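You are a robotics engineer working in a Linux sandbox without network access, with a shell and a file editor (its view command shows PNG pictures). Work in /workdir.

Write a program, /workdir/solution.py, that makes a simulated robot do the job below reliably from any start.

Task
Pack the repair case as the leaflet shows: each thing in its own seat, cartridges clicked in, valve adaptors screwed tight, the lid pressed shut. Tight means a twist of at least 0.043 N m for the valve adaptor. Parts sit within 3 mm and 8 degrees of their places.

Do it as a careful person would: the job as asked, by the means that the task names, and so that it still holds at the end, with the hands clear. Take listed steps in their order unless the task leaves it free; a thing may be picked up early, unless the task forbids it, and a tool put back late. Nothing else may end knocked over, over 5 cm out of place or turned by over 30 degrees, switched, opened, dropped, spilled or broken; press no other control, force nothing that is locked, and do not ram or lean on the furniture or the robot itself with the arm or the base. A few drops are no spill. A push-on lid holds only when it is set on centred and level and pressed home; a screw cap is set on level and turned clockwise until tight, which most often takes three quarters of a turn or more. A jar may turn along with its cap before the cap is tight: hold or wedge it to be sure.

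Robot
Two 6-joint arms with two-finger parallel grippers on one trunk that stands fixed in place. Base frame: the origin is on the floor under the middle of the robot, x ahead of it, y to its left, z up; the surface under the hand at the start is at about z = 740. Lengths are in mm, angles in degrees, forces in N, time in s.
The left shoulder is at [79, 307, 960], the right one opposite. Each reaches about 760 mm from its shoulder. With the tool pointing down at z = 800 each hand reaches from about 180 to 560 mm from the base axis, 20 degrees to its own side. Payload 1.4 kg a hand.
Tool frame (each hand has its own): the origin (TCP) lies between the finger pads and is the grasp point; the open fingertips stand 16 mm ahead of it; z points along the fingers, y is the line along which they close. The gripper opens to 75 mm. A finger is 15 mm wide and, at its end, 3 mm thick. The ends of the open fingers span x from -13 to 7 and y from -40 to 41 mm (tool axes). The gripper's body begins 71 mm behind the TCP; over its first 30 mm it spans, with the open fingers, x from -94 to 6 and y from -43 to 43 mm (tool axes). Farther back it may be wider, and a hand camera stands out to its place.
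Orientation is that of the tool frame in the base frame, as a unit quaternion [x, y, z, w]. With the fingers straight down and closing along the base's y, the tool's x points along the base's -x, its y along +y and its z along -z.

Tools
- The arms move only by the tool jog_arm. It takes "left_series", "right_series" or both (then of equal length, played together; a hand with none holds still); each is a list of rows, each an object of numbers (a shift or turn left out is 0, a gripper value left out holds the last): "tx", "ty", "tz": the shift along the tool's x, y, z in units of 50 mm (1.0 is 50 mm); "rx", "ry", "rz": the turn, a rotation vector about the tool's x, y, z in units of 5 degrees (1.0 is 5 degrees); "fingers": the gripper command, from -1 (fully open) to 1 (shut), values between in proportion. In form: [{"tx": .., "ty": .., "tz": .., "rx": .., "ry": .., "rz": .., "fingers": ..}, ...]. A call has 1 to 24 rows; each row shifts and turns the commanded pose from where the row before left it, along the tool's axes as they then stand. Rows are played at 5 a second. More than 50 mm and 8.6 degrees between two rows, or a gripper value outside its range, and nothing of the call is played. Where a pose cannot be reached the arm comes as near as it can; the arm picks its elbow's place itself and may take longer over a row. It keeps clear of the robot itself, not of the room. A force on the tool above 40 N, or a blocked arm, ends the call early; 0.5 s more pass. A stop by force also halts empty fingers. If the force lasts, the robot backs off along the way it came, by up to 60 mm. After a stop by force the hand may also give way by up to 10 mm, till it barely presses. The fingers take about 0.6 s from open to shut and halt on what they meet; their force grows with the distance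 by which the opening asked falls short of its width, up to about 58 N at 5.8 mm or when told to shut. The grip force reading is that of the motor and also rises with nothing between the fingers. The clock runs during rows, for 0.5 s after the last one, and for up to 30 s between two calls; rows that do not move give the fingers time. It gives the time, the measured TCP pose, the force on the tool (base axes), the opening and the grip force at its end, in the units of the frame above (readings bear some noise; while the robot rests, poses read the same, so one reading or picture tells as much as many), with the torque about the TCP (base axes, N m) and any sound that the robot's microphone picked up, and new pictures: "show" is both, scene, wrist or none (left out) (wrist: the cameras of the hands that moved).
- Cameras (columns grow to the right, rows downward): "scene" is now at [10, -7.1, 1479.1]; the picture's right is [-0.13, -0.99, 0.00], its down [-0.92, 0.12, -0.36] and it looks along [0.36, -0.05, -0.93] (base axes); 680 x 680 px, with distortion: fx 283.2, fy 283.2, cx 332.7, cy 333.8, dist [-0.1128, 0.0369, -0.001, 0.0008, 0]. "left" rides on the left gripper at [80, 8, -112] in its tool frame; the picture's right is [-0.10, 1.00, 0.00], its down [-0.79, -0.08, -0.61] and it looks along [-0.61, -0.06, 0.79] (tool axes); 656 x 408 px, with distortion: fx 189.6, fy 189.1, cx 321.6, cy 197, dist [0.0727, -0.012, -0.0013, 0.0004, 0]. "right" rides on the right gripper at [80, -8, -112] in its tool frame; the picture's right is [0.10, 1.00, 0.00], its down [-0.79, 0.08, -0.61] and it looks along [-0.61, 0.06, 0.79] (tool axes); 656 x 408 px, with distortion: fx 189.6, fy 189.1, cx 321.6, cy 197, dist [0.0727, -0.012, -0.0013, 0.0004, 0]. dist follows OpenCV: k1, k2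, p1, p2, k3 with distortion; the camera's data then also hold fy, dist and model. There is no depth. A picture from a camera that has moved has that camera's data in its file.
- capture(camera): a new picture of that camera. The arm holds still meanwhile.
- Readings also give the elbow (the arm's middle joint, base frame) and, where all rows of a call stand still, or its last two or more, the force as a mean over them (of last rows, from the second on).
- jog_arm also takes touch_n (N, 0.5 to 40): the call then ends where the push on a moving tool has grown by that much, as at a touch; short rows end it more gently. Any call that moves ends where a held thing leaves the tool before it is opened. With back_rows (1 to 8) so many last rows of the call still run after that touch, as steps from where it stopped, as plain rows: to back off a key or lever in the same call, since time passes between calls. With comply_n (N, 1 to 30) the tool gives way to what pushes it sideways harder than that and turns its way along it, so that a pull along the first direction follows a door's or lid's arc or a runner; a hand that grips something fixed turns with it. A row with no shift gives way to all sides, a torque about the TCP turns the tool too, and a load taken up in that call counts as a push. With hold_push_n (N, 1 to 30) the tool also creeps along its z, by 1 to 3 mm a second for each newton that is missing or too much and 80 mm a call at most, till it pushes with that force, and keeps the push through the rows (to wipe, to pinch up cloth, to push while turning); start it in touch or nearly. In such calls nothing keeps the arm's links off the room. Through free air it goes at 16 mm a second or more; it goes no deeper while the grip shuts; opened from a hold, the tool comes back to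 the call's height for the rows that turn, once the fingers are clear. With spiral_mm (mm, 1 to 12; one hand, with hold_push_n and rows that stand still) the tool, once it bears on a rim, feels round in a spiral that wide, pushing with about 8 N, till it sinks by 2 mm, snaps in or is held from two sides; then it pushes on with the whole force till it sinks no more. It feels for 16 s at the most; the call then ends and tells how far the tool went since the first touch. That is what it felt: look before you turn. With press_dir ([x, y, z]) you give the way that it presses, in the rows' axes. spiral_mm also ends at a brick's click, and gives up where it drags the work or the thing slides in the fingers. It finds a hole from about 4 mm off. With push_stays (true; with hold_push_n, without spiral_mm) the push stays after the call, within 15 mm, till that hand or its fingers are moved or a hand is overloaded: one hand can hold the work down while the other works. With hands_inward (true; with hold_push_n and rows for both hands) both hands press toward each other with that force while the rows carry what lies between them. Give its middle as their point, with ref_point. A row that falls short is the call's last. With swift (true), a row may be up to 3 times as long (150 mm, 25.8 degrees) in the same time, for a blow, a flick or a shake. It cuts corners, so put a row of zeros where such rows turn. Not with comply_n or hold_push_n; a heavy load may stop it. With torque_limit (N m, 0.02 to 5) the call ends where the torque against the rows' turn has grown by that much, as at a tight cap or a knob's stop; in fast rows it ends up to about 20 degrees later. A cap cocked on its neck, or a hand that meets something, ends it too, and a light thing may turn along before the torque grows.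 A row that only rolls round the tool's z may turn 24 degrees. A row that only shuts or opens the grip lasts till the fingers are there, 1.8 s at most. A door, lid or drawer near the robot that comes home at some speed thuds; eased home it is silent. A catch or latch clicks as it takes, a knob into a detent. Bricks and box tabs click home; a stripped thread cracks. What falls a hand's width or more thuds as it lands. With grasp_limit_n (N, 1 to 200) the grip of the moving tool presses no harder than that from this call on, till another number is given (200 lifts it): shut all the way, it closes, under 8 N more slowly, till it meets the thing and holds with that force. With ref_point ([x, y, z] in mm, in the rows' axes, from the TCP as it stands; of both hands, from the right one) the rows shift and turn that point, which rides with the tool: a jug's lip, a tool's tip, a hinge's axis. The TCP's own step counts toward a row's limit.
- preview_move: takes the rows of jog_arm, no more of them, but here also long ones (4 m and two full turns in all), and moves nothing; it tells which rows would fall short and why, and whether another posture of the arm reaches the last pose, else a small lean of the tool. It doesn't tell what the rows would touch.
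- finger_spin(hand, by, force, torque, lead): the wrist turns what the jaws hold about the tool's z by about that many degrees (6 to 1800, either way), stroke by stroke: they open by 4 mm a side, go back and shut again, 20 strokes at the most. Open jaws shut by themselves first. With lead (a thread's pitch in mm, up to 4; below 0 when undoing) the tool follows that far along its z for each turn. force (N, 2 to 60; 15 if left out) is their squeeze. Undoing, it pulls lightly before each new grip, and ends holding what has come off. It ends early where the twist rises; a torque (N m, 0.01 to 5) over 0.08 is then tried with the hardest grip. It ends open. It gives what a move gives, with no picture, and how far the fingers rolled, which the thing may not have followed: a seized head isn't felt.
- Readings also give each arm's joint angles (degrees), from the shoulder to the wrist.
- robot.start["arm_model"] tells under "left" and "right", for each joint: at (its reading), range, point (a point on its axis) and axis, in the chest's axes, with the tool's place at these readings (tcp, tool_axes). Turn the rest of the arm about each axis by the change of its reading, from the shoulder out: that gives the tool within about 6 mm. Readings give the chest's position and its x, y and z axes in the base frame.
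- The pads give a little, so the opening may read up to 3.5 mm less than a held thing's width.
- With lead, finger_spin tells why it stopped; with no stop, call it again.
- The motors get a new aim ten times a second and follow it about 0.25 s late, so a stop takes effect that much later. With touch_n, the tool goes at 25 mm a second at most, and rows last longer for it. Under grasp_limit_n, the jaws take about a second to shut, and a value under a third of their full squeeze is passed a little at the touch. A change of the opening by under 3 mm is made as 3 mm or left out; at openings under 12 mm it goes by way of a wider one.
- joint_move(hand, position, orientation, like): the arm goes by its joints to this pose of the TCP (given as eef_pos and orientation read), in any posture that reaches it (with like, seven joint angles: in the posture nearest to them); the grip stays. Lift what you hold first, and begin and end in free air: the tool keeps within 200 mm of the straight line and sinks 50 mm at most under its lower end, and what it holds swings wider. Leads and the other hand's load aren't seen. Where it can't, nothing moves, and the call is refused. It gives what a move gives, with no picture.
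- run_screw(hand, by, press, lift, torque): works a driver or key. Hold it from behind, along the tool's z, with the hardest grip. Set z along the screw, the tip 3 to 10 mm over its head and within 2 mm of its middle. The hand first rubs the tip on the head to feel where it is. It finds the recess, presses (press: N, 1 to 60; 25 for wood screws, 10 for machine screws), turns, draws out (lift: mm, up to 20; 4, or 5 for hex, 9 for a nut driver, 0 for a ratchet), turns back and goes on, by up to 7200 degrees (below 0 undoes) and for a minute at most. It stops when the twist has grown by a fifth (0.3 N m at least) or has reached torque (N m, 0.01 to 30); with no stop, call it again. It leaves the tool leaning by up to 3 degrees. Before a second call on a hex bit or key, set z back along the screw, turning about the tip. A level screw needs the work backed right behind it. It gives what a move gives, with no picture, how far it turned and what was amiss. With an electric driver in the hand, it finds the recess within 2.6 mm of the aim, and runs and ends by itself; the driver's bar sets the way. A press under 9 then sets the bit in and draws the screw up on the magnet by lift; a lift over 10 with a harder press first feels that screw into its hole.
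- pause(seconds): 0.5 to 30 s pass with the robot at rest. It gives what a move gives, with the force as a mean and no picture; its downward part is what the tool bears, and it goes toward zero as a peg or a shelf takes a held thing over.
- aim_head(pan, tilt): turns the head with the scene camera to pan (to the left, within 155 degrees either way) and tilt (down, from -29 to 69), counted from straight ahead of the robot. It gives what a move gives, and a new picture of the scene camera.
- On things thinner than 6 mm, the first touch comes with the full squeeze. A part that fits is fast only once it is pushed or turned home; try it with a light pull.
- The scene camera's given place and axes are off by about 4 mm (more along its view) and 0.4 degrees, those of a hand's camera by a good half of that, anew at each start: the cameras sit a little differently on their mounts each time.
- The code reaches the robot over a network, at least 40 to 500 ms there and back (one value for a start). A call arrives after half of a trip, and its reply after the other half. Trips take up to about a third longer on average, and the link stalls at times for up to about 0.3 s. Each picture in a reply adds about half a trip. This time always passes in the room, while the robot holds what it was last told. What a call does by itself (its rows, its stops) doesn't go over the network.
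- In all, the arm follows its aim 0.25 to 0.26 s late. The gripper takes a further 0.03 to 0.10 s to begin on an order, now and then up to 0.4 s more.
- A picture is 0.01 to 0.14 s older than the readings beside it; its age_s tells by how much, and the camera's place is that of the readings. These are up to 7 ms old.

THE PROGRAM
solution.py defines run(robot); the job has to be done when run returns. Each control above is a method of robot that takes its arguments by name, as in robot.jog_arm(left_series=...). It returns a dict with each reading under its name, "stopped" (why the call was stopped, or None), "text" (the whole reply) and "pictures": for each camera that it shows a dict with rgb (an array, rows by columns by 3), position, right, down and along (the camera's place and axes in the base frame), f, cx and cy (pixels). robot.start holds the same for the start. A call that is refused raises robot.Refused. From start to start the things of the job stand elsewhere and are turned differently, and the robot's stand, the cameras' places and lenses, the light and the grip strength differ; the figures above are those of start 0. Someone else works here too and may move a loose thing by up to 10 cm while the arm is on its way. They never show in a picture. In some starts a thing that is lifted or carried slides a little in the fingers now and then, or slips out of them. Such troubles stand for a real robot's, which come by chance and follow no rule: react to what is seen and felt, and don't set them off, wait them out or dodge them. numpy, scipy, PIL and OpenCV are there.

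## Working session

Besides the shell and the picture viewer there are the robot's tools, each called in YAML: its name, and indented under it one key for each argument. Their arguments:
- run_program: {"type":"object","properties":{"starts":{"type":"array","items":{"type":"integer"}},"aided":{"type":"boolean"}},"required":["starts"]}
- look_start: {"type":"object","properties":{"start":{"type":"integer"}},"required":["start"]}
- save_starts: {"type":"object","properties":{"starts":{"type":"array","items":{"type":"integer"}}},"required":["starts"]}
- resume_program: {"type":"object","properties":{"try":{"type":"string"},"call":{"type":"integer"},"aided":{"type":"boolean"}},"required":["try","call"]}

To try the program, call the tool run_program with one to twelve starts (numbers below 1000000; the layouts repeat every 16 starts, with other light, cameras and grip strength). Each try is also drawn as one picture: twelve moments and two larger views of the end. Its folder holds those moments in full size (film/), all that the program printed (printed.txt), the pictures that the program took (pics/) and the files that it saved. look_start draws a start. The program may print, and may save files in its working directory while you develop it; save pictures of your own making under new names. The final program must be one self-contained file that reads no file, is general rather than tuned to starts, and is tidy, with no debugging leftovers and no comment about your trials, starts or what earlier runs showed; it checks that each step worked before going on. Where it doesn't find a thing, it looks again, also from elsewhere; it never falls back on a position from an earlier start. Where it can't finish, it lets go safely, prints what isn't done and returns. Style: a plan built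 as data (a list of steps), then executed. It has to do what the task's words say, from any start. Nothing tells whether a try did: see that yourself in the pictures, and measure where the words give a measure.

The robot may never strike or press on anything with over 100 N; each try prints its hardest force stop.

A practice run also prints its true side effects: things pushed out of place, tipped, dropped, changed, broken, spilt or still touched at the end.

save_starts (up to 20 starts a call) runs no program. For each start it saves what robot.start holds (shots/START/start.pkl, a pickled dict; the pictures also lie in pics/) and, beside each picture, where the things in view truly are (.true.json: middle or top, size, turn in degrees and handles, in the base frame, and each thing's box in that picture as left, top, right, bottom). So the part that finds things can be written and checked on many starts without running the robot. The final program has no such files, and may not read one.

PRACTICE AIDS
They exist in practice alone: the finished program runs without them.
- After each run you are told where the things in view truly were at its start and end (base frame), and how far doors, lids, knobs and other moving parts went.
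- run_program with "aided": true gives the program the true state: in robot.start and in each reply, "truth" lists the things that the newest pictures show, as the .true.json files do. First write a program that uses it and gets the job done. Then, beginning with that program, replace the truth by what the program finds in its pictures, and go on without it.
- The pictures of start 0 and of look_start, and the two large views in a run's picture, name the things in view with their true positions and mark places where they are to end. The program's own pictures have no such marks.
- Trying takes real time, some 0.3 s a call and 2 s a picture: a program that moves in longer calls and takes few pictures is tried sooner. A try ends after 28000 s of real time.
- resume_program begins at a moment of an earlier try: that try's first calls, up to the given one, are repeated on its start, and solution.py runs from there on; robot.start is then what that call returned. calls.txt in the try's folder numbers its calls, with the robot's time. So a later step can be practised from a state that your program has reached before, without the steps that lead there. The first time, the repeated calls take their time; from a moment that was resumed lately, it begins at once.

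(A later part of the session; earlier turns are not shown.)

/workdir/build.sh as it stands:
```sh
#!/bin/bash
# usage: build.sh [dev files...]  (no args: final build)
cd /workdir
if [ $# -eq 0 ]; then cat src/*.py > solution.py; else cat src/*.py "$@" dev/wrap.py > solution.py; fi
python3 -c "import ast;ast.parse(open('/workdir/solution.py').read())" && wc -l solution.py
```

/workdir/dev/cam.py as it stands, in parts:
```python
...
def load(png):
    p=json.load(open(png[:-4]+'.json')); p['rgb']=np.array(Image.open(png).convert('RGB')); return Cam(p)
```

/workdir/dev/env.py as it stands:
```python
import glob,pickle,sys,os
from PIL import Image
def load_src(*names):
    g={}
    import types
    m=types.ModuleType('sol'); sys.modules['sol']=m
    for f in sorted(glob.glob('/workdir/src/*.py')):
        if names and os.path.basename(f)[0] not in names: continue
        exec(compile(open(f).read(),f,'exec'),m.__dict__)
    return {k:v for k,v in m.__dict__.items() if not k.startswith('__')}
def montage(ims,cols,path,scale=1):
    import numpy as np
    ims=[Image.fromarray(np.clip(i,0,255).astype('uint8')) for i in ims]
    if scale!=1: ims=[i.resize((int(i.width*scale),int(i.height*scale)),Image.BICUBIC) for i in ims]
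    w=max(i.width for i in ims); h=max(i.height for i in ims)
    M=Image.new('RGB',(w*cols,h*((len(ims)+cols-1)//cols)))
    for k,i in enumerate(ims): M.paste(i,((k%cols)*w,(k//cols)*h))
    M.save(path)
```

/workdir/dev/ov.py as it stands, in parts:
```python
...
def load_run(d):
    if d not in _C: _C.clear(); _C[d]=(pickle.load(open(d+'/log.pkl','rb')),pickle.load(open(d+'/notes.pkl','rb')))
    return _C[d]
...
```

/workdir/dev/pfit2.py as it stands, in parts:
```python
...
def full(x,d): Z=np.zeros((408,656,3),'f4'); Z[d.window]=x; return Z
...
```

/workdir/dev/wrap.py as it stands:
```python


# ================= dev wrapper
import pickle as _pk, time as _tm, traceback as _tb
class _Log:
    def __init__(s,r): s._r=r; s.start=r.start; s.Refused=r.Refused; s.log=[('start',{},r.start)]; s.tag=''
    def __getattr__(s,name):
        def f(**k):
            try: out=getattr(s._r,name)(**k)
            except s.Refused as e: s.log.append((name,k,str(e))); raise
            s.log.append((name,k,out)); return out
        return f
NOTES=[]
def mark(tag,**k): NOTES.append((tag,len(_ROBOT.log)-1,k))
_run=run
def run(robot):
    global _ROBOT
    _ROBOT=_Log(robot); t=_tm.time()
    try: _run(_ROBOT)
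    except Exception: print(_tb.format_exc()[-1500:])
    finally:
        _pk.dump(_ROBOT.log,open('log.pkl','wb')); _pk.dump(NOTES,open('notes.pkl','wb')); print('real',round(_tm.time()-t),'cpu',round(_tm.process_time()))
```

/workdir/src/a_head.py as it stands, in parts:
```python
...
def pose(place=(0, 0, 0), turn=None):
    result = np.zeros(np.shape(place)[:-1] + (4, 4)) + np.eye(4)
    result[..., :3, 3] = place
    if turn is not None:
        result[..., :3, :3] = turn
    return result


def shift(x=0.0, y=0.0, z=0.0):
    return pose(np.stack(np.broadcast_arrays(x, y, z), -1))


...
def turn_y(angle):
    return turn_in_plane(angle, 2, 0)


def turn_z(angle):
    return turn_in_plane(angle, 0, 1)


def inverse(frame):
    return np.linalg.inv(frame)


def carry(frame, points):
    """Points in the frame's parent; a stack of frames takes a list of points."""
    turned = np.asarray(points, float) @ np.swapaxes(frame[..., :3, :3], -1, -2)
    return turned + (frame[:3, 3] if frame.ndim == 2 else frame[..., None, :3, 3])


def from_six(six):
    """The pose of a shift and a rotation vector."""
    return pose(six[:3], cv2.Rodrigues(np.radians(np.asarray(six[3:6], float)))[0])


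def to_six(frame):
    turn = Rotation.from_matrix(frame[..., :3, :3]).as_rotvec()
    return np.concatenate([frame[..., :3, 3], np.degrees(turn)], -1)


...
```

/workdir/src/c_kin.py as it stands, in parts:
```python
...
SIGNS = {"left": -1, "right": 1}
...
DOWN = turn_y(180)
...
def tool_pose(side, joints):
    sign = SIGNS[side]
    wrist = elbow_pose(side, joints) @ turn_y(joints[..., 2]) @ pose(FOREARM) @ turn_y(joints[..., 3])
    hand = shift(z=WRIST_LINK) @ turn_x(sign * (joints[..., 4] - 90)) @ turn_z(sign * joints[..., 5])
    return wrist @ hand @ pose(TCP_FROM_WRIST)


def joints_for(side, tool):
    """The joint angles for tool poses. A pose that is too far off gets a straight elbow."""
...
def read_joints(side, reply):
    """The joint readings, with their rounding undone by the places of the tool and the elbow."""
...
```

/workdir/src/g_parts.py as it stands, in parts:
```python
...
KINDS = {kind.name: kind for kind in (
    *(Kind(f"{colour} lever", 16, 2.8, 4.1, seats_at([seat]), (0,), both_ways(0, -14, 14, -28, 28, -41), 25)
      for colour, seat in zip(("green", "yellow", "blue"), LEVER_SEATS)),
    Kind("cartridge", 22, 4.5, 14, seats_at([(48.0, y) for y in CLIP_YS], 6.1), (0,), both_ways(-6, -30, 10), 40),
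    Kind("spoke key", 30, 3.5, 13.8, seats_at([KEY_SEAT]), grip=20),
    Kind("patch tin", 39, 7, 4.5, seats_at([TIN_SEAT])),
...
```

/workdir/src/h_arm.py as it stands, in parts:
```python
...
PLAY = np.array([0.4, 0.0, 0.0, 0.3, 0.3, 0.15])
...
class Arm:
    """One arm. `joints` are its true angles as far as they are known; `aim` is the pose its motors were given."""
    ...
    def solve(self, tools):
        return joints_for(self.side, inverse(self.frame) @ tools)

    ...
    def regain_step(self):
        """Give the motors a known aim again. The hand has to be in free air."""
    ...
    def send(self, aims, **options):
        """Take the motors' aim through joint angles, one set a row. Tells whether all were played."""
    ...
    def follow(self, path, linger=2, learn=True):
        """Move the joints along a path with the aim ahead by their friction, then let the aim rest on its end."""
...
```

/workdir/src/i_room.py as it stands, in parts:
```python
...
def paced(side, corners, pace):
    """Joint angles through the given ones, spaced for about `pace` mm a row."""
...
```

View /workdir/v/ov.png

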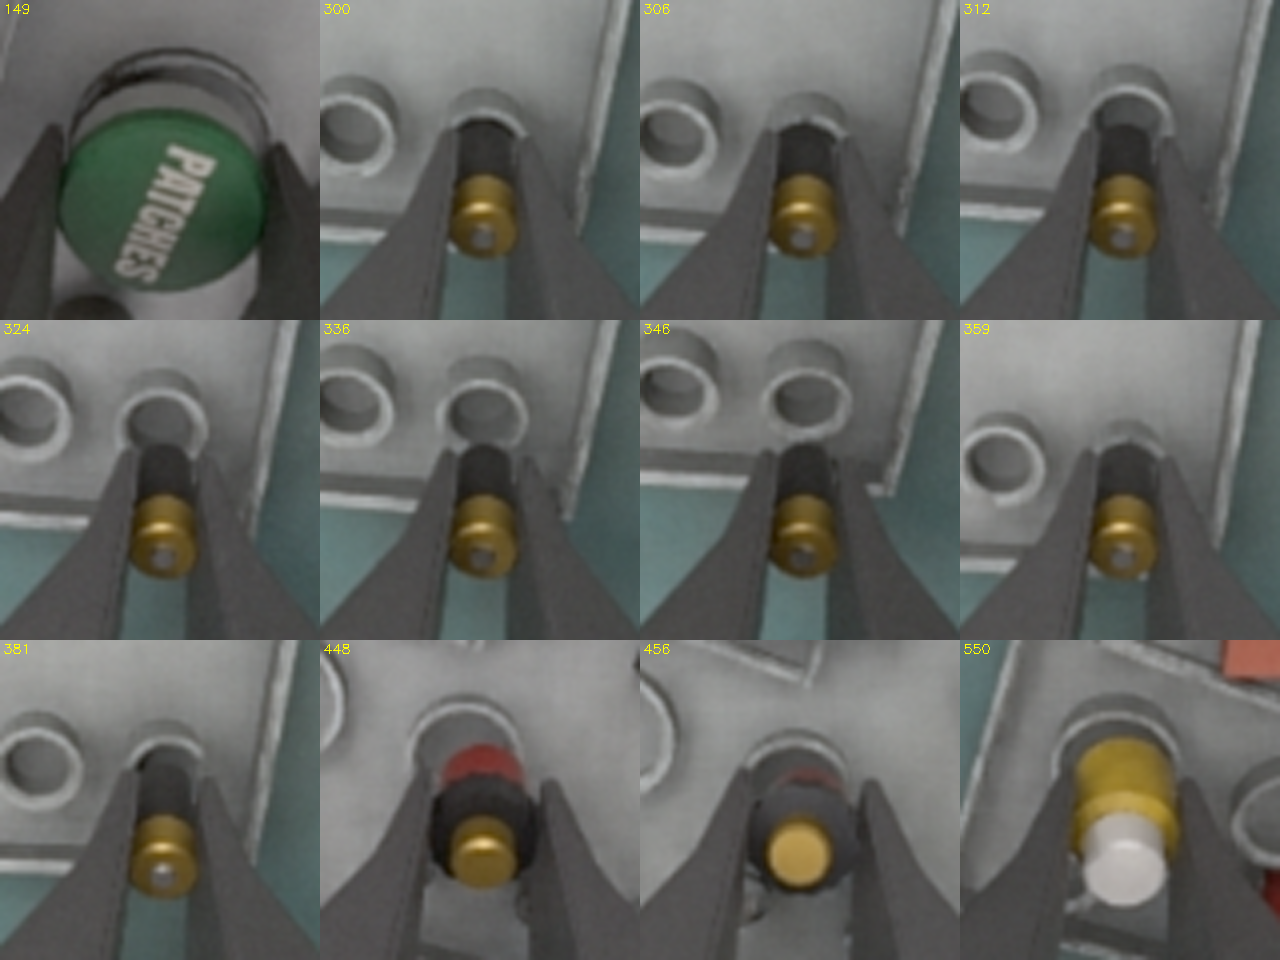

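```bash
cd /workdir/dev; cat > a3.py <<'E'
from ov import *
np.set_printoptions(precision=2)
d='../runs/015_start0'; log,notes=load_run(d)
a,b,s,nm=int(sys.argv[1]),int(sys.argv[2]),sys.argv[3],sys.argv[4]
N={i:k for t,i,k in notes if 'camera' in k}
for i in range(a,b):
    c,k,r=log[i]; q=read_joints(s,r); rows=k.get(s+'_series',[])
    tt=[t['centre'] for t in r.get('truth',[]) if nm in t['name']] if r.get('pictures') else ''
    print(i,len(rows),q,tool_pose(s,q)[:3,3],r[s+'_width'],np.array(r[s+'_ft_force']),tt, (carry(N[i]['found'],KINDS[N[i]['kind']].centre),N[i]['tool'][:3,3]) if i in N else '')
E
python3 a3.py 123 138 right tin; python3 a3.py 278 292 right cell
```

```text
123 24 [24.21 46.59 71.68 57.69 90.1  78.  ] [465.48 -70.81 837.8 ] 69.0 [-9.2 -4.3  0.3]  
124 9 [36.82 53.08 65.71 57.42 90.1  92.3 ] [427.94  30.03 813.45] 69.0 [-1.9 -1.7  0.2]  
125 1 [36.79 53.08 65.68 57.49 90.2  92.3 ] [428.19  29.49 813.49] 69.0 [-4.8 -2.5 -0.4] [[436.0, 14.0, 749.0]] (array([441.49,  14.38, 744.81]), array([434.09,  18.14, 805.41]))
126 12 [36.2  57.92 65.71 52.71 91.3  91.9 ] [437.92  26.4  773.8 ] 69.0 [ 2.5  1.4 -0.1]  
127 8 [36.2  58.51 66.07 51.57 91.31 91.91] [438.55  26.87 767.63] 69.0 [-4.7 -4.6  1. ]  
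128 8 [36.27 59.13 66.09 50.88 91.32 91.9 ] [438.74  27.7  762.55] 69.0 [-2.3 -2.1  3. ]  
129 1 [36.19 59.11 66.11 50.9  91.31 91.9 ] [439.09  27.13 762.7 ] 69.0 [-4.5 -3.5  0.6]  
130 1 [36.19 59.11 66.11 50.9  91.31 91.9 ] [439.09  27.13 762.7 ] 69.0 [-3.9 -2.3 -0.6] [[436.0, 14.0, 749.0]] (array([437.56,  19.09, 746.15]), array([442.12,  17.78, 756.21]))
131 8 [36.71 58.71 66.64 51.54 91.19 93.09] [433.16  28.74 763.67] 69.0 [-0.1 -0.5 -1.2]  
132 8 [36.81 58.4  66.29 52.99 90.6  92.4 ] [428.68  28.6  767.8 ] 69.0 [-1.1 -1.2 -1.4]  
133 11 [36.78 58.47 66.21 52.93 90.68 92.4 ] [429.36  28.5  767.45] 69.0 [ 0.8  1.9 -0.7]  
134 5 [36.7  58.43 66.29 51.97 89.8  92.4 ] [431.17  32.25 768.36] 69.0 [-2.8 -2.1  0.4]  
135 4 [36.73 58.46 66.21 52.03 89.88 92.39] [431.26  32.3  768.35] 38.1 [-3.2 -1.3  0.5]  
136 10 [36.5  56.8  64.54 56.44 89.79 92.29] [429.36  28.73 788.47] 38.1 [ 3.1  2.1 -1.6]  
137 1 [36.51 56.82 64.53 56.43 89.79 92.3 ] [429.35  28.81 788.4 ] 38.1 [ 3.   2.6 -1.9] [[434.0, 10.0, 768.0]] (array([439.34,  12.81, 765.92]), array([434.58,  19.22, 782.34]))
278 21 [ 59.47  34.89  99.77  42.87  90.81 -66.01] [289.64   5.58 806.72] 41.4 [-0.2  0.7 -1.4]  
279 1 [ 59.46  34.88  99.78  42.89  90.81 -66.2 ] [289.76   5.6  806.79] 41.4 [ 0.8  1.3 -2.5] [[610.0, -92.0, 755.0], [301.0, -1.0, 755.0]] (array([304.06,   4.45, 757.12]), array([298.08,  -6.45, 800.23]))
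280 11 [ 59.77  40.61  99.92  35.62  91.21 -66.7 ] [295.6   17.14 769.38] 41.4 [ 0.   1.7 -1.2]  
281 8 [ 59.8   41.28 100.26  34.98  91.3  -66.6 ] [294.6   15.37 763.87] 41.4 [-1.6  0.4  3.1]  
282 8 [ 59.81  41.3  100.31  34.82  91.29 -66.3 ] [294.54  15.51 763.57] 41.1 [-2.8 -2.6  6.2]  
283 1 [ 59.82  41.22 100.27  34.97  91.3  -66.31] [294.45  15.46 764.25] 41.4 [0.2 2.7 2. ]  
284 1 [ 59.82  41.21 100.27  34.98  91.3  -66.3 ] [294.46  15.47 764.32] 41.4 [0.3 1.6 0.7] [[610.0, -92.0, 755.0], [301.0, -1.0, 755.0]] (array([302.89,   6.81, 752.22]), array([303.55,   3.01, 756.14]))
285 8 [ 59.43  39.88  99.99  36.7   90.89 -66.9 ] [295.52  14.08 773.68] 41.4 [ 0.4  0.8 -0.6]  
286 5 [ 59.56  39.89 100.02  35.62  91.72 -66.4 ] [298.69  16.75 774.07] 41.4 [ 1.1  1.5 -0.7]  
287 5 [ 59.57  39.87 100.09  35.91  91.31 -66.4 ] [296.79  16.03 773.65] 41.4 [ 1.5  1.3 -0.2]  
288 5 [ 59.41  39.86 100.19  35.92  91.11 -66.4 ] [296.82  15.12 773.23] 41.4 [ 0.5  1.5 -0.3]  
289 4 [ 59.42  39.86 100.2   35.92  91.1  -66.4 ] [296.73  15.12 773.22] 11.4 [ 1.5  0.9 -0.7]  
290 10 [ 59.48  36.3   99.38  40.49  91.11 -66.7 ] [295.17  12.99 799.3 ] 11.4 [ 1.   0.1 -0.8]  
291 1 [ 59.48  36.31  99.38  40.48  91.11 -66.7 ] [295.16  12.98 799.22] 11.4 [ 0.2  0.4 -0.6] [[610.0, -92.0, 755.0], [299.0, -4.0, 781.0]] (array([300.7 ,   4.98, 781.31]), array([303.29,   2.55, 791.41]))
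```

```bash
cd /workdir/dev; cat hyst.py hyst2.py; cat > a4.py <<'E'
from ov import *
np.set_printoptions(precision=2)
d=sys.argv[1]; log,notes=load_run(d)
for s in SIGNS:
    Q={i:read_joints(s,r) for i,(c,k,r) in enumerate(log) if isinstance(r,dict) and s+'_joint angles' in r}
    def slack(play):
        out={}; sl=np.zeros(6); q0=None
        for i,q in Q.items():
            if q0 is not None: sl=np.clip(sl+q0-q,-play/2,play/2)
            out[i]=sl; q0=q
        return out
    pairs=[]; last=None
    for t,i,k in notes:
        if t=='begin': last=None
        if t=='load' and k['side']==s and any(t2=='over' and i2==i for t2,i2,_ in notes):
            C=inverse(k['case'])@k['tool']
            if last: pairs.append((last[0],i,inverse(last[1])@C))
            last=(i,C)
    def res(p):
        S=slack(np.abs(p)); return np.concatenate([to_six(inverse(inverse(tool_pose(s,Q[a]+S[a]))@tool_pose(s,Q[b]+S[b]))@D)/[1,1,1,.15,.15,.15] for a,b,D in pairs])
    f=least_squares(res,np.full(6,.1),loss='soft_l1',f_scale=.5,diff_step=.2)
    print(s,len(pairs),np.abs(f.x),'fit',np.median(np.abs(f.fun).reshape(-1,6),0),'zero',np.median(np.abs(res(np.zeros(6))).reshape(-1,6),0),'PLAY',np.median(np.abs(res(PLAY)).reshape(-1,6),0))
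E
python3 a4.py ../runs/015_start0
```

```text
from armfit import *
import json
np.set_printoptions(precision=2,suppress=True,linewidth=190)
g=json.load(open('geo.json')); g['dark']=45; g['ao1']=.35; g['ao2']=.55; paint=painter(g)
hid=[p.hidden for h,p,_ in views() if h=='right'][0]; hid=cv2.dilate(hid.astype('u1'),np.ones((7,7),'u1'))>0
L=pickle.load(open('../runs/007_start10/log.pkl','rb')); C=shift(353,-64,740)@turn_z(-90); h='right'; E=np.eye(4); rows=[]
for t,r,c in L:
    if t=='a' or t.startswith('view'):
        P=Picture(r['pictures'][h]); P.hidden=hid; v=E@inverse(P.given)@C
        if t=='a': v=slide(P,paint,v,4,30); v=match(P,paint,v,[30,30,30,8,8,8],(6,4,3,2)).view
        m=match(P,paint,v,[30,30,30,8,8,8],(2,1.2,.8,.8)); E=m.view@inverse(inverse(P.given)@C)
        rows.append((t,m.view,m.score,P.given,kin.ik(h,*c[h]),kin.ik(h,np.array(r[h+'_eef_pos']),Rotation.from_quat(r[h+'_orientation']).as_matrix()),joints(h,r)))
pickle.dump(rows,open('hyst.pkl','wb'))
from armfit import *
np.set_printoptions(precision=2,suppress=True,linewidth=190)
rows=pickle.load(open('hyst.pkl','rb')); h='right'; C=shift(353,-64,740)@turn_z(-90)
t,v0,s,g0,c0,_,q0=rows[0]; M=inverse(FK(h,q0))@g0; print('score',np.mean([r[2] for r in rows]))
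def trueq(v):
    T=C@inverse(v)@inverse(M); return kin.ik(h,T[:3,3],T[:3,:3])
e0=trueq(v0)-q0; print(e0)
W=np.full((900,1800,3),255,'u1'); N=len(rows)
for j in range(6):
    y0=75+150*j; cv2.line(W,(0,y0),(1800,y0),(200,200,200))
    for col,Y in(((0,0,0),[(r[4]-c0)[j] for r in rows]),((0,0,255),[(r[6]-c0)[j] for r in rows]),((255,0,0),[3*(trueq(r[1])-r[6]-e0)[j] for r in rows])):
        pts=np.array([[10+21*i,y0-25*y] for i,y in enumerate(Y)]).astype('i4'); cv2.polylines(W,[pts],False,col,1,cv2.LINE_AA)
        for p in pts: cv2.circle(W,tuple(map(int,p)),2,col,-1)
montage([W],1,'../v/a.png')
left 23 [0.09 0.06 0.11 0.12 0.08 0.04] fit [0.13 0.29 0.18 0.32 0.41 0.34] zero [0.15 0.3  0.21 0.31 0.23 0.44] PLAY [0.46 0.76 0.16 0.81 0.71 0.58]
right 69 [0.11 0.16 0.05 0.04 0.04 0.05] fit [0.28 0.31 0.22 0.38 0.35 0.32] zero [0.32 0.32 0.24 0.38 0.3  0.52] PLAY [0.44 0.58 0.24 0.6  0.5  0.45]
```

```bash
cd /workdir/dev; cat > a5.py <<'E'
from env import *
globals().update(load_src())
np.set_printoptions(precision=2,suppress=True,linewidth=200)
rows=pickle.load(open('hyst.pkl','rb')); h='right'; C=shift(353,-64,740)@turn_z(-90)
t,v0,s,g0,c0,_,q0=rows[0]; M=inverse(tool_pose(h,q0))@g0; D=tool_pose(h,q0)@M@v0
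last=None
for t,v,s,g,c,_,q in rows[:60]:
    tq=joints_for(h,D@inverse(v)@inverse(M))
    print(t,'cmd',c-c0,'read',q-q0,'true-read',tq-q)
E
python3 a5.py | cut -c1-170
```

```text
a cmd [0. 0. 0. 0. 0. 0.] read [0. 0. 0. 0. 0. 0.] true-read [ 0. -0. -0.  0.  0.  0.]
view:0:2.5 cmd [ 2.5  0.  -0.   0.   0.   0. ] read [ 2.   0.   0.  -0.1  0.1  0.3] true-read [-0.39 -0.1   0.18 -0.11  0.11 -0.05]
view:0:1.25 cmd [ 1.25 -0.    0.    0.    0.   -0.  ] read [1.5 0.  0.1 0.  0.2 0.3] true-read [-0.02 -0.05  0.02 -0.15  0.03 -0.02]
view:0:0 cmd [0. 0. 0. 0. 0. 0.] read [-0.1  0.   0.2 -0.2  0.2  0.3] true-read [-0.05 -0.04  0.02 -0.11  0.01 -0.01]
view:0:-0.5 cmd [-0.5  0.   0.   0.   0.   0. ] read [-0.4  0.   0.3 -0.2  0.2  0.3] true-read [ 0.03  0.   -0.05 -0.09 -0.01 -0.02]
view:0:-1 cmd [-1.  0. -0.  0.  0.  0.] read [-0.9  0.   0.3 -0.2  0.2  0.3] true-read [-0.03 -0.02  0.   -0.13  0.02  0.01]
view:0:-1.5 cmd [-1.5  0.   0.   0.   0.   0. ] read [-1.5  0.1  0.3 -0.2  0.2  0.3] true-read [-0.06  0.03 -0.17 -0.02 -0.04 -0.04]
view:0:-2.5 cmd [-2.5  0.   0.   0.   0.   0. ] read [-2.7  0.1  0.3 -0.2  0.2  0.3] true-read [ 0.01  0.11 -0.26  0.05 -0.07 -0.05]
view:0:-1.25 cmd [-1.25  0.    0.    0.    0.    0.  ] read [-2.2  0.1  0.3 -0.2  0.2  0.3] true-read [-0.34  0.03 -0.13 -0.04 -0.02 -0.  ]
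view:0:0 cmd [0. 0. 0. 0. 0. 0.] read [-0.8  0.1  0.3 -0.2  0.2  0.3] true-read [-0.42  0.03 -0.13 -0.01 -0.02 -0.03]
view:0:0.5 cmd [ 0.5 -0.   0.   0.   0.  -0. ] read [-0.3  0.1  0.4 -0.4  0.2  0.3] true-read [-0.36 -0.04  0.03 -0.07  0.   -0.  ]
view:0:1 cmd [ 1.  0. -0.  0.  0.  0.] read [ 0.1  0.1  0.4 -0.3  0.2  0.3] true-read [-0.34 -0.07  0.07 -0.2   0.01  0.  ]
view:0:1.5 cmd [ 1.5  0.   0.   0.   0.  -0. ] read [ 0.6  0.1  0.4 -0.3  0.2  0.3] true-read [-0.43 -0.05  0.06 -0.19 -0.   -0.01]
view:0:2.5 cmd [ 2.5  0.  -0.   0.   0.   0. ] read [ 2.   0.   0.9 -0.7  0.2  0.3] true-read [-0.43 -0.02  0.11 -0.17  0.03 -0.01]
view:0:0 cmd [0. 0. 0. 0. 0. 0.] read [ 0.   0.1  0.9 -0.7  0.2  0.3] true-read [-0.09 -0.02 -0.   -0.12  0.   -0.02]
view:1:2.5 cmd [ 0.   2.5 -0.   0.   0.   0. ] read [ 0.   1.6  1.  -0.7  0.2  0.3] true-read [-0.09  0.06 -0.21 -0.05  0.02 -0.02]
view:1:1.25 cmd [0.   1.25 0.   0.   0.   0.  ] read [ 0.   1.6  0.9 -0.6  0.2  0.3] true-read [-0.09  0.05 -0.07 -0.18  0.03 -0.01]
view:1:0 cmd [0. 0. 0. 0. 0. 0.] read [-0.1  1.5  0.9 -0.6  0.2  0.3] true-read [-0.01  0.13 -0.05 -0.2   0.02 -0.01]
view:1:-0.5 cmd [ 0.  -0.5  0.   0.   0.  -0. ] read [-0.1  1.5  0.9 -0.7  0.2  0.4] true-read [-0.02  0.16 -0.12 -0.05  0.01 -0.11]
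view:1:-1 cmd [ 0. -1.  0.  0.  0.  0.] read [-0.1  1.5  0.9 -0.5  0.2  0.4] true-read [-0.03  0.13 -0.09 -0.28  0.01 -0.12]
view:1:-1.5 cmd [ 0.  -1.5 -0.   0.   0.   0. ] read [-0.1  1.3  0.9 -0.6  0.2  0.3] true-read [-0.02  0.11 -0.02 -0.24  0.03 -0.01]
view:1:-2.5 cmd [ 0.  -2.5 -0.   0.   0.  -0. ] read [-0.1  0.1  0.9 -0.6  0.2  0.4] true-read [-0.04  0.14 -0.04 -0.2   0.01 -0.09]
view:1:-1.25 cmd [ 0.   -1.25  0.    0.    0.    0.  ] read [-0.1  0.1  0.9 -0.7  0.2  0.3] true-read [-0.06  0.13 -0.03 -0.11 -0.    0.01]
view:1:0 cmd [0. 0. 0. 0. 0. 0.] read [-0.1  0.2  0.9 -0.7  0.3  0.4] true-read [-0.06  0.05 -0.05 -0.09 -0.1  -0.09]
view:1:0.5 cmd [ 0.   0.5  0.  -0.   0.   0. ] read [-0.1  0.2  0.9 -0.7  0.2  0.3] true-read [-0.07  0.07 -0.07 -0.07  0.    0.01]
view:1:1 cmd [ 0.  1. -0.  0.  0.  0.] read [-0.1  0.3  0.9 -0.7  0.2  0.4] true-read [-0.08 -0.08  0.04 -0.17  0.   -0.09]
view:1:1.5 cmd [0.  1.5 0.  0.  0.  0. ] read [-0.1  0.7  0.9 -0.7  0.3  0.3] true-read [-0.07 -0.03 -0.03 -0.1  -0.07  0.03]
view:1:2.5 cmd [ 0.   2.5 -0.   0.   0.   0. ] read [-0.1  1.5  1.  -0.7  0.2  0.4] true-read [-0.08  0.01 -0.14 -0.1   0.03 -0.08]
view:1:0 cmd [0. 0. 0. 0. 0. 0.] read [-0.1  1.4  0.9 -0.6  0.2  0.3] true-read [-0.08  0.11 -0.03 -0.21  0.04  0.03]
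view:2:2.5 cmd [ 0.  -0.   2.5  0.   0.   0. ] read [-0.1  1.4  3.  -0.6  0.2  0.3] true-read [-0.09  0.15 -0.22 -0.17  0.1   0.02]
view:2:1.25 cmd [ 0.   -0.    1.25  0.    0.    0.  ] read [-0.1  1.4  2.9 -0.6  0.2  0.3] true-read [-0.09  0.1  -0.04 -0.24  0.1   0.01]
view:2:0 cmd [0. 0. 0. 0. 0. 0.] read [-0.1  1.4  1.9 -0.6  0.3  0.4] true-read [-0.1   0.11 -0.11 -0.2  -0.04 -0.09]
view:2:-0.5 cmd [ 0.  -0.  -0.5  0.   0.  -0. ] read [-0.2  1.4  1.5 -0.7  0.2  0.4] true-read [-0.01  0.1  -0.02 -0.11  0.04 -0.1 ]
view:2:-1 cmd [ 0. -0. -1.  0.  0.  0.] read [-0.2  1.4  1.  -0.7  0.2  0.4] true-read [-0.    0.09 -0.07 -0.09  0.05 -0.06]
view:2:-1.5 cmd [ 0.   0.  -1.5  0.   0.   0. ] read [-0.2  1.4  0.7 -0.7  0.2  0.4] true-read [-0.01  0.05 -0.07 -0.13  0.03 -0.07]
view:2:-2.5 cmd [ 0.  -0.  -2.5  0.   0.  -0. ] read [-0.1  1.4 -0.5 -0.7  0.3  0.4] true-read [-0.11  0.01 -0.02 -0.14 -0.07 -0.02]
view:2:-1.25 cmd [ 0.    0.   -1.25  0.    0.   -0.  ] read [-0.2  1.3 -0.5 -0.8  0.2  0.4] true-read [-0.    0.11 -0.03 -0.03  0.04 -0.  ]
view:2:0 cmd [0. 0. 0. 0. 0. 0.] read [-0.2  1.3  0.7 -0.7  0.2  0.3] true-read [-0.02  0.11 -0.06 -0.19  0.05  0.05]
view:2:0.5 cmd [ 0.   0.   0.5  0.   0.  -0. ] read [-0.2  1.3  1.6 -0.8  0.3  0.4] true-read [-0.02  0.15 -0.06 -0.18 -0.03 -0.06]
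view:2:1 cmd [0. 0. 1. 0. 0. 0.] read [-0.2  1.3  1.6 -0.8  0.3  0.4] true-read [-0.02  0.14 -0.05 -0.19 -0.02 -0.06]
view:2:1.5 cmd [0.  0.  1.5 0.  0.  0. ] read [-0.2  1.3  2.  -0.8  0.2  0.3] true-read [-0.04  0.15 -0.18 -0.16  0.07  0.03]
view:2:2.5 cmd [ 0.  -0.   2.5  0.   0.   0. ] read [-0.2  1.3  3.  -0.8  0.2  0.3] true-read [-0.04  0.13 -0.11 -0.2   0.11  0.04]
view:2:0 cmd [0. 0. 0. 0. 0. 0.] read [-0.2  1.3  1.5 -0.7  0.2  0.4] true-read [-0.05  0.15 -0.15 -0.23  0.07 -0.04]
view:3:2.5 cmd [ 0.  -0.   0.   2.5  0.   0. ] read [-0.1  1.3  1.5  0.9  0.3  0.4] true-read [-0.15  0.14 -0.16 -0.34  0.01 -0.06]
view:3:1.25 cmd [ 0.   -0.    0.    1.25  0.    0.  ] read [-0.2  1.3  1.5  0.7  0.2  0.4] true-read [-0.06  0.15 -0.19 -0.11  0.1  -0.08]
view:3:0 cmd [0. 0. 0. 0. 0. 0.] read [-0.2  1.3  1.4  0.1  0.2  0.4] true-read [-0.05  0.11 -0.07 -0.08  0.1  -0.05]
view:3:-0.5 cmd [ 0.   0.  -0.  -0.5  0.  -0. ] read [-0.2  1.3  1.4 -0.7  0.2  0.4] true-read [-0.08  0.15 -0.14 -0.02  0.03 -0.08]
view:3:-1 cmd [ 0.  0.  0. -1.  0.  0.] read [-0.1  1.3  1.4 -1.   0.3  0.4] true-read [-0.15  0.04 -0.01 -0.16 -0.01 -0.02]
view:3:-1.5 cmd [ 0.   0.  -0.  -1.5  0.   0. ] read [-0.2  1.3  1.4 -2.1  0.3  0.4] true-read [-0.06  0.08 -0.08 -0.02 -0.04  0.  ]
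view:3:-2.5 cmd [ 0.  -0.   0.  -2.5  0.   0. ] read [-0.2  1.3  1.4 -2.8  0.3  0.4] true-read [-0.05  0.04 -0.04 -0.09 -0.05  0.02]
view:3:-1.25 cmd [ 0.   -0.    0.   -1.25  0.    0.  ] read [-0.2  1.3  1.4 -2.7  0.3  0.4] true-read [-0.05  0.05 -0.08 -0.17 -0.04  0.03]
view:3:0 cmd [0. 0. 0. 0. 0. 0.] read [-0.2  1.3  1.4 -1.4  0.2  0.4] true-read [-0.07  0.06 -0.11 -0.34  0.06 -0.  ]
view:3:0.5 cmd [0.  0.  0.  0.5 0.  0. ] read [-0.2  1.3  1.3 -0.6  0.3  0.4] true-read [-0.08  0.07 -0.04 -0.3  -0.03 -0.04]
view:3:1 cmd [ 0.  0. -0.  1.  0.  0.] read [-0.2  1.2  1.3 -0.6  0.3  0.4] true-read [-0.09  0.16 -0.05 -0.3  -0.04 -0.05]
view:3:1.5 cmd [0.  0.  0.  1.5 0.  0. ] read [-0.2  1.3  1.3  0.   0.3  0.4] true-read [-0.09  0.07 -0.08 -0.31 -0.01 -0.04]
view:3:2.5 cmd [ 0.  -0.   0.   2.5  0.   0. ] read [-0.2  1.3  1.3  1.1  0.2  0.4] true-read [-0.09  0.05 -0.08 -0.35  0.12 -0.05]
view:3:0 cmd [0. 0. 0. 0. 0. 0.] read [-0.2  1.2  1.3 -0.1  0.3  0.4] true-read [-0.09  0.19 -0.16 -0.05 -0.01 -0.04]
view:4:2.5 cmd [ 0.   0.   0.   0.   2.5 -0. ] read [-0.2  1.2  1.3 -0.2  2.3  0.4] true-read [-0.09  0.12 -0.07 -0.16 -0.05 -0.02]
view:4:1.25 cmd [0.   0.   0.   0.   1.25 0.  ] read [-0.2  1.2  1.3 -0.5  2.2  0.4] true-read [-0.09  0.14 -0.12 -0.13  0.06 -0.02]
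view:4:0 cmd [0. 0. 0. 0. 0. 0.] read [-0.2  1.2  1.3 -0.5  1.3  0.4] true-read [-0.09  0.08 -0.05 -0.17  0.17 -0.01]
```

```bash
cd /workdir/dev; cat > a6.py <<'E'
from ov import *
import plot
np.set_printoptions(precision=2)
def aims(log,s):
    aim=None; out={}
    for i,(c,k,r) in enumerate(log):
        if c=='joint_move' and k['hand']==s: aim=pose(k['position'],Rotation.from_quat(k['orientation']).as_matrix())
        if c=='jog_arm' and s+'_series' in k and aim is not None:
            A=[]
            for row in k[s+'_series']:
                aim=aim@from_six(np.array([row.get(x,0) for x in("tx","ty","tz","rx","ry","rz")])*[50,50,50,5,5,5]); A.append(joints_for(s,aim))
            out[i]=np.array(A)
    return out
if __name__=='__main__':
  log,notes=load_run(sys.argv[1])
  for s in SIGNS:
    A=aims(log,s); D={j:[] for j in range(6)}; G={j:[] for j in range(6)}
    for i,a in A.items():
        q0=read_joints(s,log[i-1][2]); q1=read_joints(s,log[i][2])
        if len(a)==5:
            for j in (3,4,5):
                if abs(a[-2,j]-a[-1,j])>.3: w=np.sign(a[-2,j]-a[-1,j]); D[j].append(((a[-2,j]-q0[j])*w,(q1[j]-q0[j])*w,w))
        elif 7<len(a)<24 and i+1 not in A or 7<len(a)<20:
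            for j in range(6):
                if abs(a[-2,j]-a[-1,j])>.3: w=np.sign(a[-2,j]-a[-1,j]); G[j].append(((a[-2,j]-q0[j])*w,(q1[j]-q0[j])*w,w))
    for nm,X in (('nudge',D),('glide',G)):
      for j in range(6):
        for w in (1,-1):
            d=np.array([x for x in X[j] if x[2]==w])
            if len(d)<4: continue
            txt=''
            for lo,hi in ((0,1.2),(1.2,1.6),(1.6,2.2),(2.2,3),(3,5),(5,99)):
                e=d[(d[:,0]>=lo)&(d[:,0]<hi)]
                txt+=f' | {lo}: '+(f'{np.median(e[:,0]-e[:,1]):.2f}±{1.48*np.median(np.abs(e[:,0]-e[:,1]-np.median(e[:,0]-e[:,1]))):.2f} n{len(e)}' if len(e)>1 else '-')
            print(s,nm,'j',j+1,w,txt)
E
python3 a6.py ../runs/015_start0
```

```text
left nudge j 4 1  | 0: 1.01±0.38 n10 | 1.2: 1.34±0.20 n26 | 1.6: 1.68±0.13 n14 | 2.2: - | 3: - | 5: -
left nudge j 4 -1  | 0: 0.72±0.25 n10 | 1.2: 0.74±0.37 n18 | 1.6: 0.92±0.65 n8 | 2.2: 2.19±1.01 n2 | 3: - | 5: -
left nudge j 5 1  | 0: 1.10±0.04 n11 | 1.2: 1.15±0.16 n20 | 1.6: 1.30±0.47 n7 | 2.2: 1.04±0.12 n2 | 3: - | 5: -
left nudge j 5 -1  | 0: 1.02±0.06 n6 | 1.2: 1.00±0.26 n16 | 1.6: 1.77±0.33 n30 | 2.2: - | 3: - | 5: -
left nudge j 6 1  | 0: - | 1.2: 0.99±0.24 n15 | 1.6: 1.33±0.09 n19 | 2.2: - | 3: - | 5: -
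left nudge j 6 -1  | 0: 0.99±0.12 n24 | 1.2: 1.14±0.20 n18 | 1.6: 1.62±0.85 n3 | 2.2: - | 3: - | 5: -
left glide j 1 1  | 0: 0.77±0.05 n12 | 1.2: 0.87±0.14 n6 | 1.6: - | 2.2: - | 3: 0.72±0.17 n2 | 5: 0.36±0.14 n4
left glide j 1 -1  | 0: 0.52±0.17 n5 | 1.2: 0.50±0.05 n4 | 1.6: - | 2.2: - | 3: - | 5: 0.31±0.17 n6
left glide j 2 1  | 0: - | 1.2: - | 1.6: 1.71±0.12 n4 | 2.2: 2.09±0.41 n19 | 3: 1.37±0.18 n6 | 5: 1.82±0.96 n9
left glide j 2 -1  | 0: - | 1.2: - | 1.6: 1.82±0.09 n9 | 2.2: 1.95±0.30 n7 | 3: 2.42±0.29 n5 | 5: 1.61±0.45 n10
left glide j 3 1  | 0: 0.74±0.36 n6 | 1.2: 1.15±0.53 n10 | 1.6: 0.83±0.05 n5 | 2.2: 1.20±0.21 n3 | 3: 1.59±0.28 n5 | 5: 0.68±0.32 n5
left glide j 3 -1  | 0: - | 1.2: 1.26±0.36 n6 | 1.6: 1.56±0.35 n9 | 2.2: 1.70±0.71 n9 | 3: 1.44±0.74 n6 | 5: 1.90±0.96 n5
left glide j 4 1  | 0: - | 1.2: 0.59±0.82 n3 | 1.6: 1.04±0.66 n3 | 2.2: 1.58±0.34 n6 | 3: 1.52±0.33 n3 | 5: 0.74±0.29 n14
left glide j 4 -1  | 0: - | 1.2: - | 1.6: 1.06±0.52 n21 | 2.2: 1.25±1.30 n7 | 3: 0.23±0.60 n6 | 5: 1.15±0.14 n10
left glide j 5 1  | 0: 0.63±0.05 n5 | 1.2: 1.11±0.22 n10 | 1.6: 0.91±0.17 n6 | 2.2: 0.89±0.05 n2 | 3: - | 5: 0.99±0.30 n4
left glide j 5 -1  | 0: 0.31±0.11 n3 | 1.2: 0.72±0.10 n5 | 1.6: 0.80±0.08 n2 | 2.2: - | 3: - | 5: 1.03±0.03 n2
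left glide j 6 1  | 0: - | 1.2: 0.68±0.07 n5 | 1.6: 0.81±0.33 n7 | 2.2: - | 3: - | 5: 1.25±0.14 n6
left glide j 6 -1  | 0: 0.96±0.10 n8 | 1.2: 0.85±0.05 n4 | 1.6: 1.03±0.36 n5 | 2.2: - | 3: - | 5: 0.98±0.22 n5
right nudge j 4 1  | 0: 0.99±0.20 n13 | 1.2: 1.27±0.18 n62 | 1.6: 1.25±0.49 n26 | 2.2: - | 3: - | 5: -
right nudge j 4 -1  | 0: 1.00±0.20 n66 | 1.2: 1.18±0.21 n51 | 1.6: 1.60±0.50 n39 | 2.2: 2.27±0.37 n19 | 3: 3.68±0.33 n9 | 5: -
right nudge j 5 1  | 0: 1.01±0.16 n6 | 1.2: 1.26±0.20 n26 | 1.6: 1.69±0.49 n44 | 2.2: 2.45±0.38 n17 | 3: - | 5: -
right nudge j 5 -1  | 0: 0.96±0.14 n80 | 1.2: 1.09±0.25 n47 | 1.6: 1.11±0.22 n21 | 2.2: 2.45±0.11 n28 | 3: 3.53±0.12 n20 | 5: -
right nudge j 6 1  | 0: 0.99±0.12 n36 | 1.2: 1.17±0.28 n22 | 1.6: 1.52±0.10 n5 | 2.2: - | 3: - | 5: -
right nudge j 6 -1  | 0: 0.71±0.19 n57 | 1.2: 0.85±0.15 n7 | 1.6: 0.80±0.06 n5 | 2.2: 0.39±0.04 n5 | 3: 0.71±0.07 n6 | 5: -
right glide j 1 1  | 0: 0.76±0.12 n8 | 1.2: 0.91±0.18 n6 | 1.6: 0.96±0.17 n11 | 2.2: 0.94±0.03 n3 | 3: 3.12±0.37 n9 | 5: 0.75±0.34 n11
right glide j 1 -1  | 0: 0.44±0.15 n13 | 1.2: 0.35±0.16 n7 | 1.6: 0.20±0.11 n6 | 2.2: - | 3: - | 5: 0.55±0.01 n5
right glide j 2 1  | 0: - | 1.2: 1.34±0.11 n2 | 1.6: 1.48±0.36 n13 | 2.2: 1.57±0.60 n17 | 3: 3.22±0.64 n22 | 5: 1.39±0.39 n17
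right glide j 2 -1  | 0: - | 1.2: - | 1.6: - | 2.2: 2.23±0.15 n11 | 3: 2.34±0.35 n19 | 5: 1.79±0.58 n13
right glide j 3 1  | 0: 0.53±0.41 n15 | 1.2: 0.88±0.09 n5 | 1.6: 1.00±0.63 n7 | 2.2: 0.89±0.78 n12 | 3: 0.77±0.79 n5 | 5: 0.82±0.57 n7
right glide j 3 -1  | 0: 0.85±0.51 n7 | 1.2: 1.01±0.35 n8 | 1.6: 1.20±0.63 n11 | 2.2: 1.11±0.66 n13 | 3: 2.02±0.44 n12 | 5: 2.48±0.29 n5
right glide j 4 1  | 0: - | 1.2: - | 1.6: 1.05±0.27 n5 | 2.2: 1.28±0.33 n10 | 3: 1.68±0.22 n8 | 5: 1.36±0.44 n16
right glide j 4 -1  | 0: - | 1.2: 0.88±0.45 n4 | 1.6: 0.90±0.50 n13 | 2.2: 1.37±0.60 n23 | 3: 2.95±1.02 n19 | 5: 0.81±0.28 n15
right glide j 5 1  | 0: 0.70±0.51 n2 | 1.2: 0.77±0.09 n3 | 1.6: 0.86±0.30 n10 | 2.2: 2.19±1.51 n2 | 3: 1.20±0.23 n7 | 5: 5.69±2.45 n14
right glide j 5 -1  | 0: 0.39±0.19 n6 | 1.2: 0.94±0.31 n12 | 1.6: 1.12±0.62 n11 | 2.2: 1.16±0.15 n4 | 3: 0.98±0.27 n9 | 5: -
right glide j 6 1  | 0: 0.85±0.04 n5 | 1.2: 0.94±0.02 n5 | 1.6: 1.01±0.10 n14 | 2.2: 1.15±0.01 n3 | 3: 0.98±0.25 n7 | 5: 0.74±0.11 n11
right glide j 6 -1  | 0: 0.60±0.15 n12 | 1.2: 0.48±0.15 n8 | 1.6: 0.23±0.12 n3 | 2.2: 0.33±0.09 n2 | 3: - | 5: 0.86±0.24 n7
```

```bash
cd /workdir
cat > dev/y5.py <<'E'
def run(robot):
    global PLAY
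    PLAY[:]=0
    rng=np.random.default_rng(1); a=Arm(robot,'right'); a.regain_step()
    for name,goal in (('near',shift(400,-330,900)@DOWN),('far',shift(600,-330,930)@turn_y(-25)@DOWN)):
        a.follow(paced('right',np.array([a.joints,a.solve(goal)]),30))
        lo=np.array([.4,1.6,.9,.8,.8,.8]); hi=np.array([1.6,4.5,2.8,2.6,2.6,2.4])
        for n in range(70 if name=='near' else 40):
            q=a.joints; w=np.where(rng.random(6)<.5+.1*np.clip(a.solve(goal)-q,-4,4),1,-1); A=w*rng.uniform(lo,hi)
            if n%2: A[:3]=0
            a.send([q+A,q]); mark('pulse',name=name,q=q,A=A,d=a.joints-q)
            if n%10==9: q=a.joints; a.send([q]); q1=a.joints; a.send([q1]); mark('rest',name=name,d=q1-q,d2=a.joints-q1)
            else: a.send([a.joints]) if n%10<3 else None
E
./build.sh dev/y5.py
```

```text
1426 solution.py
```

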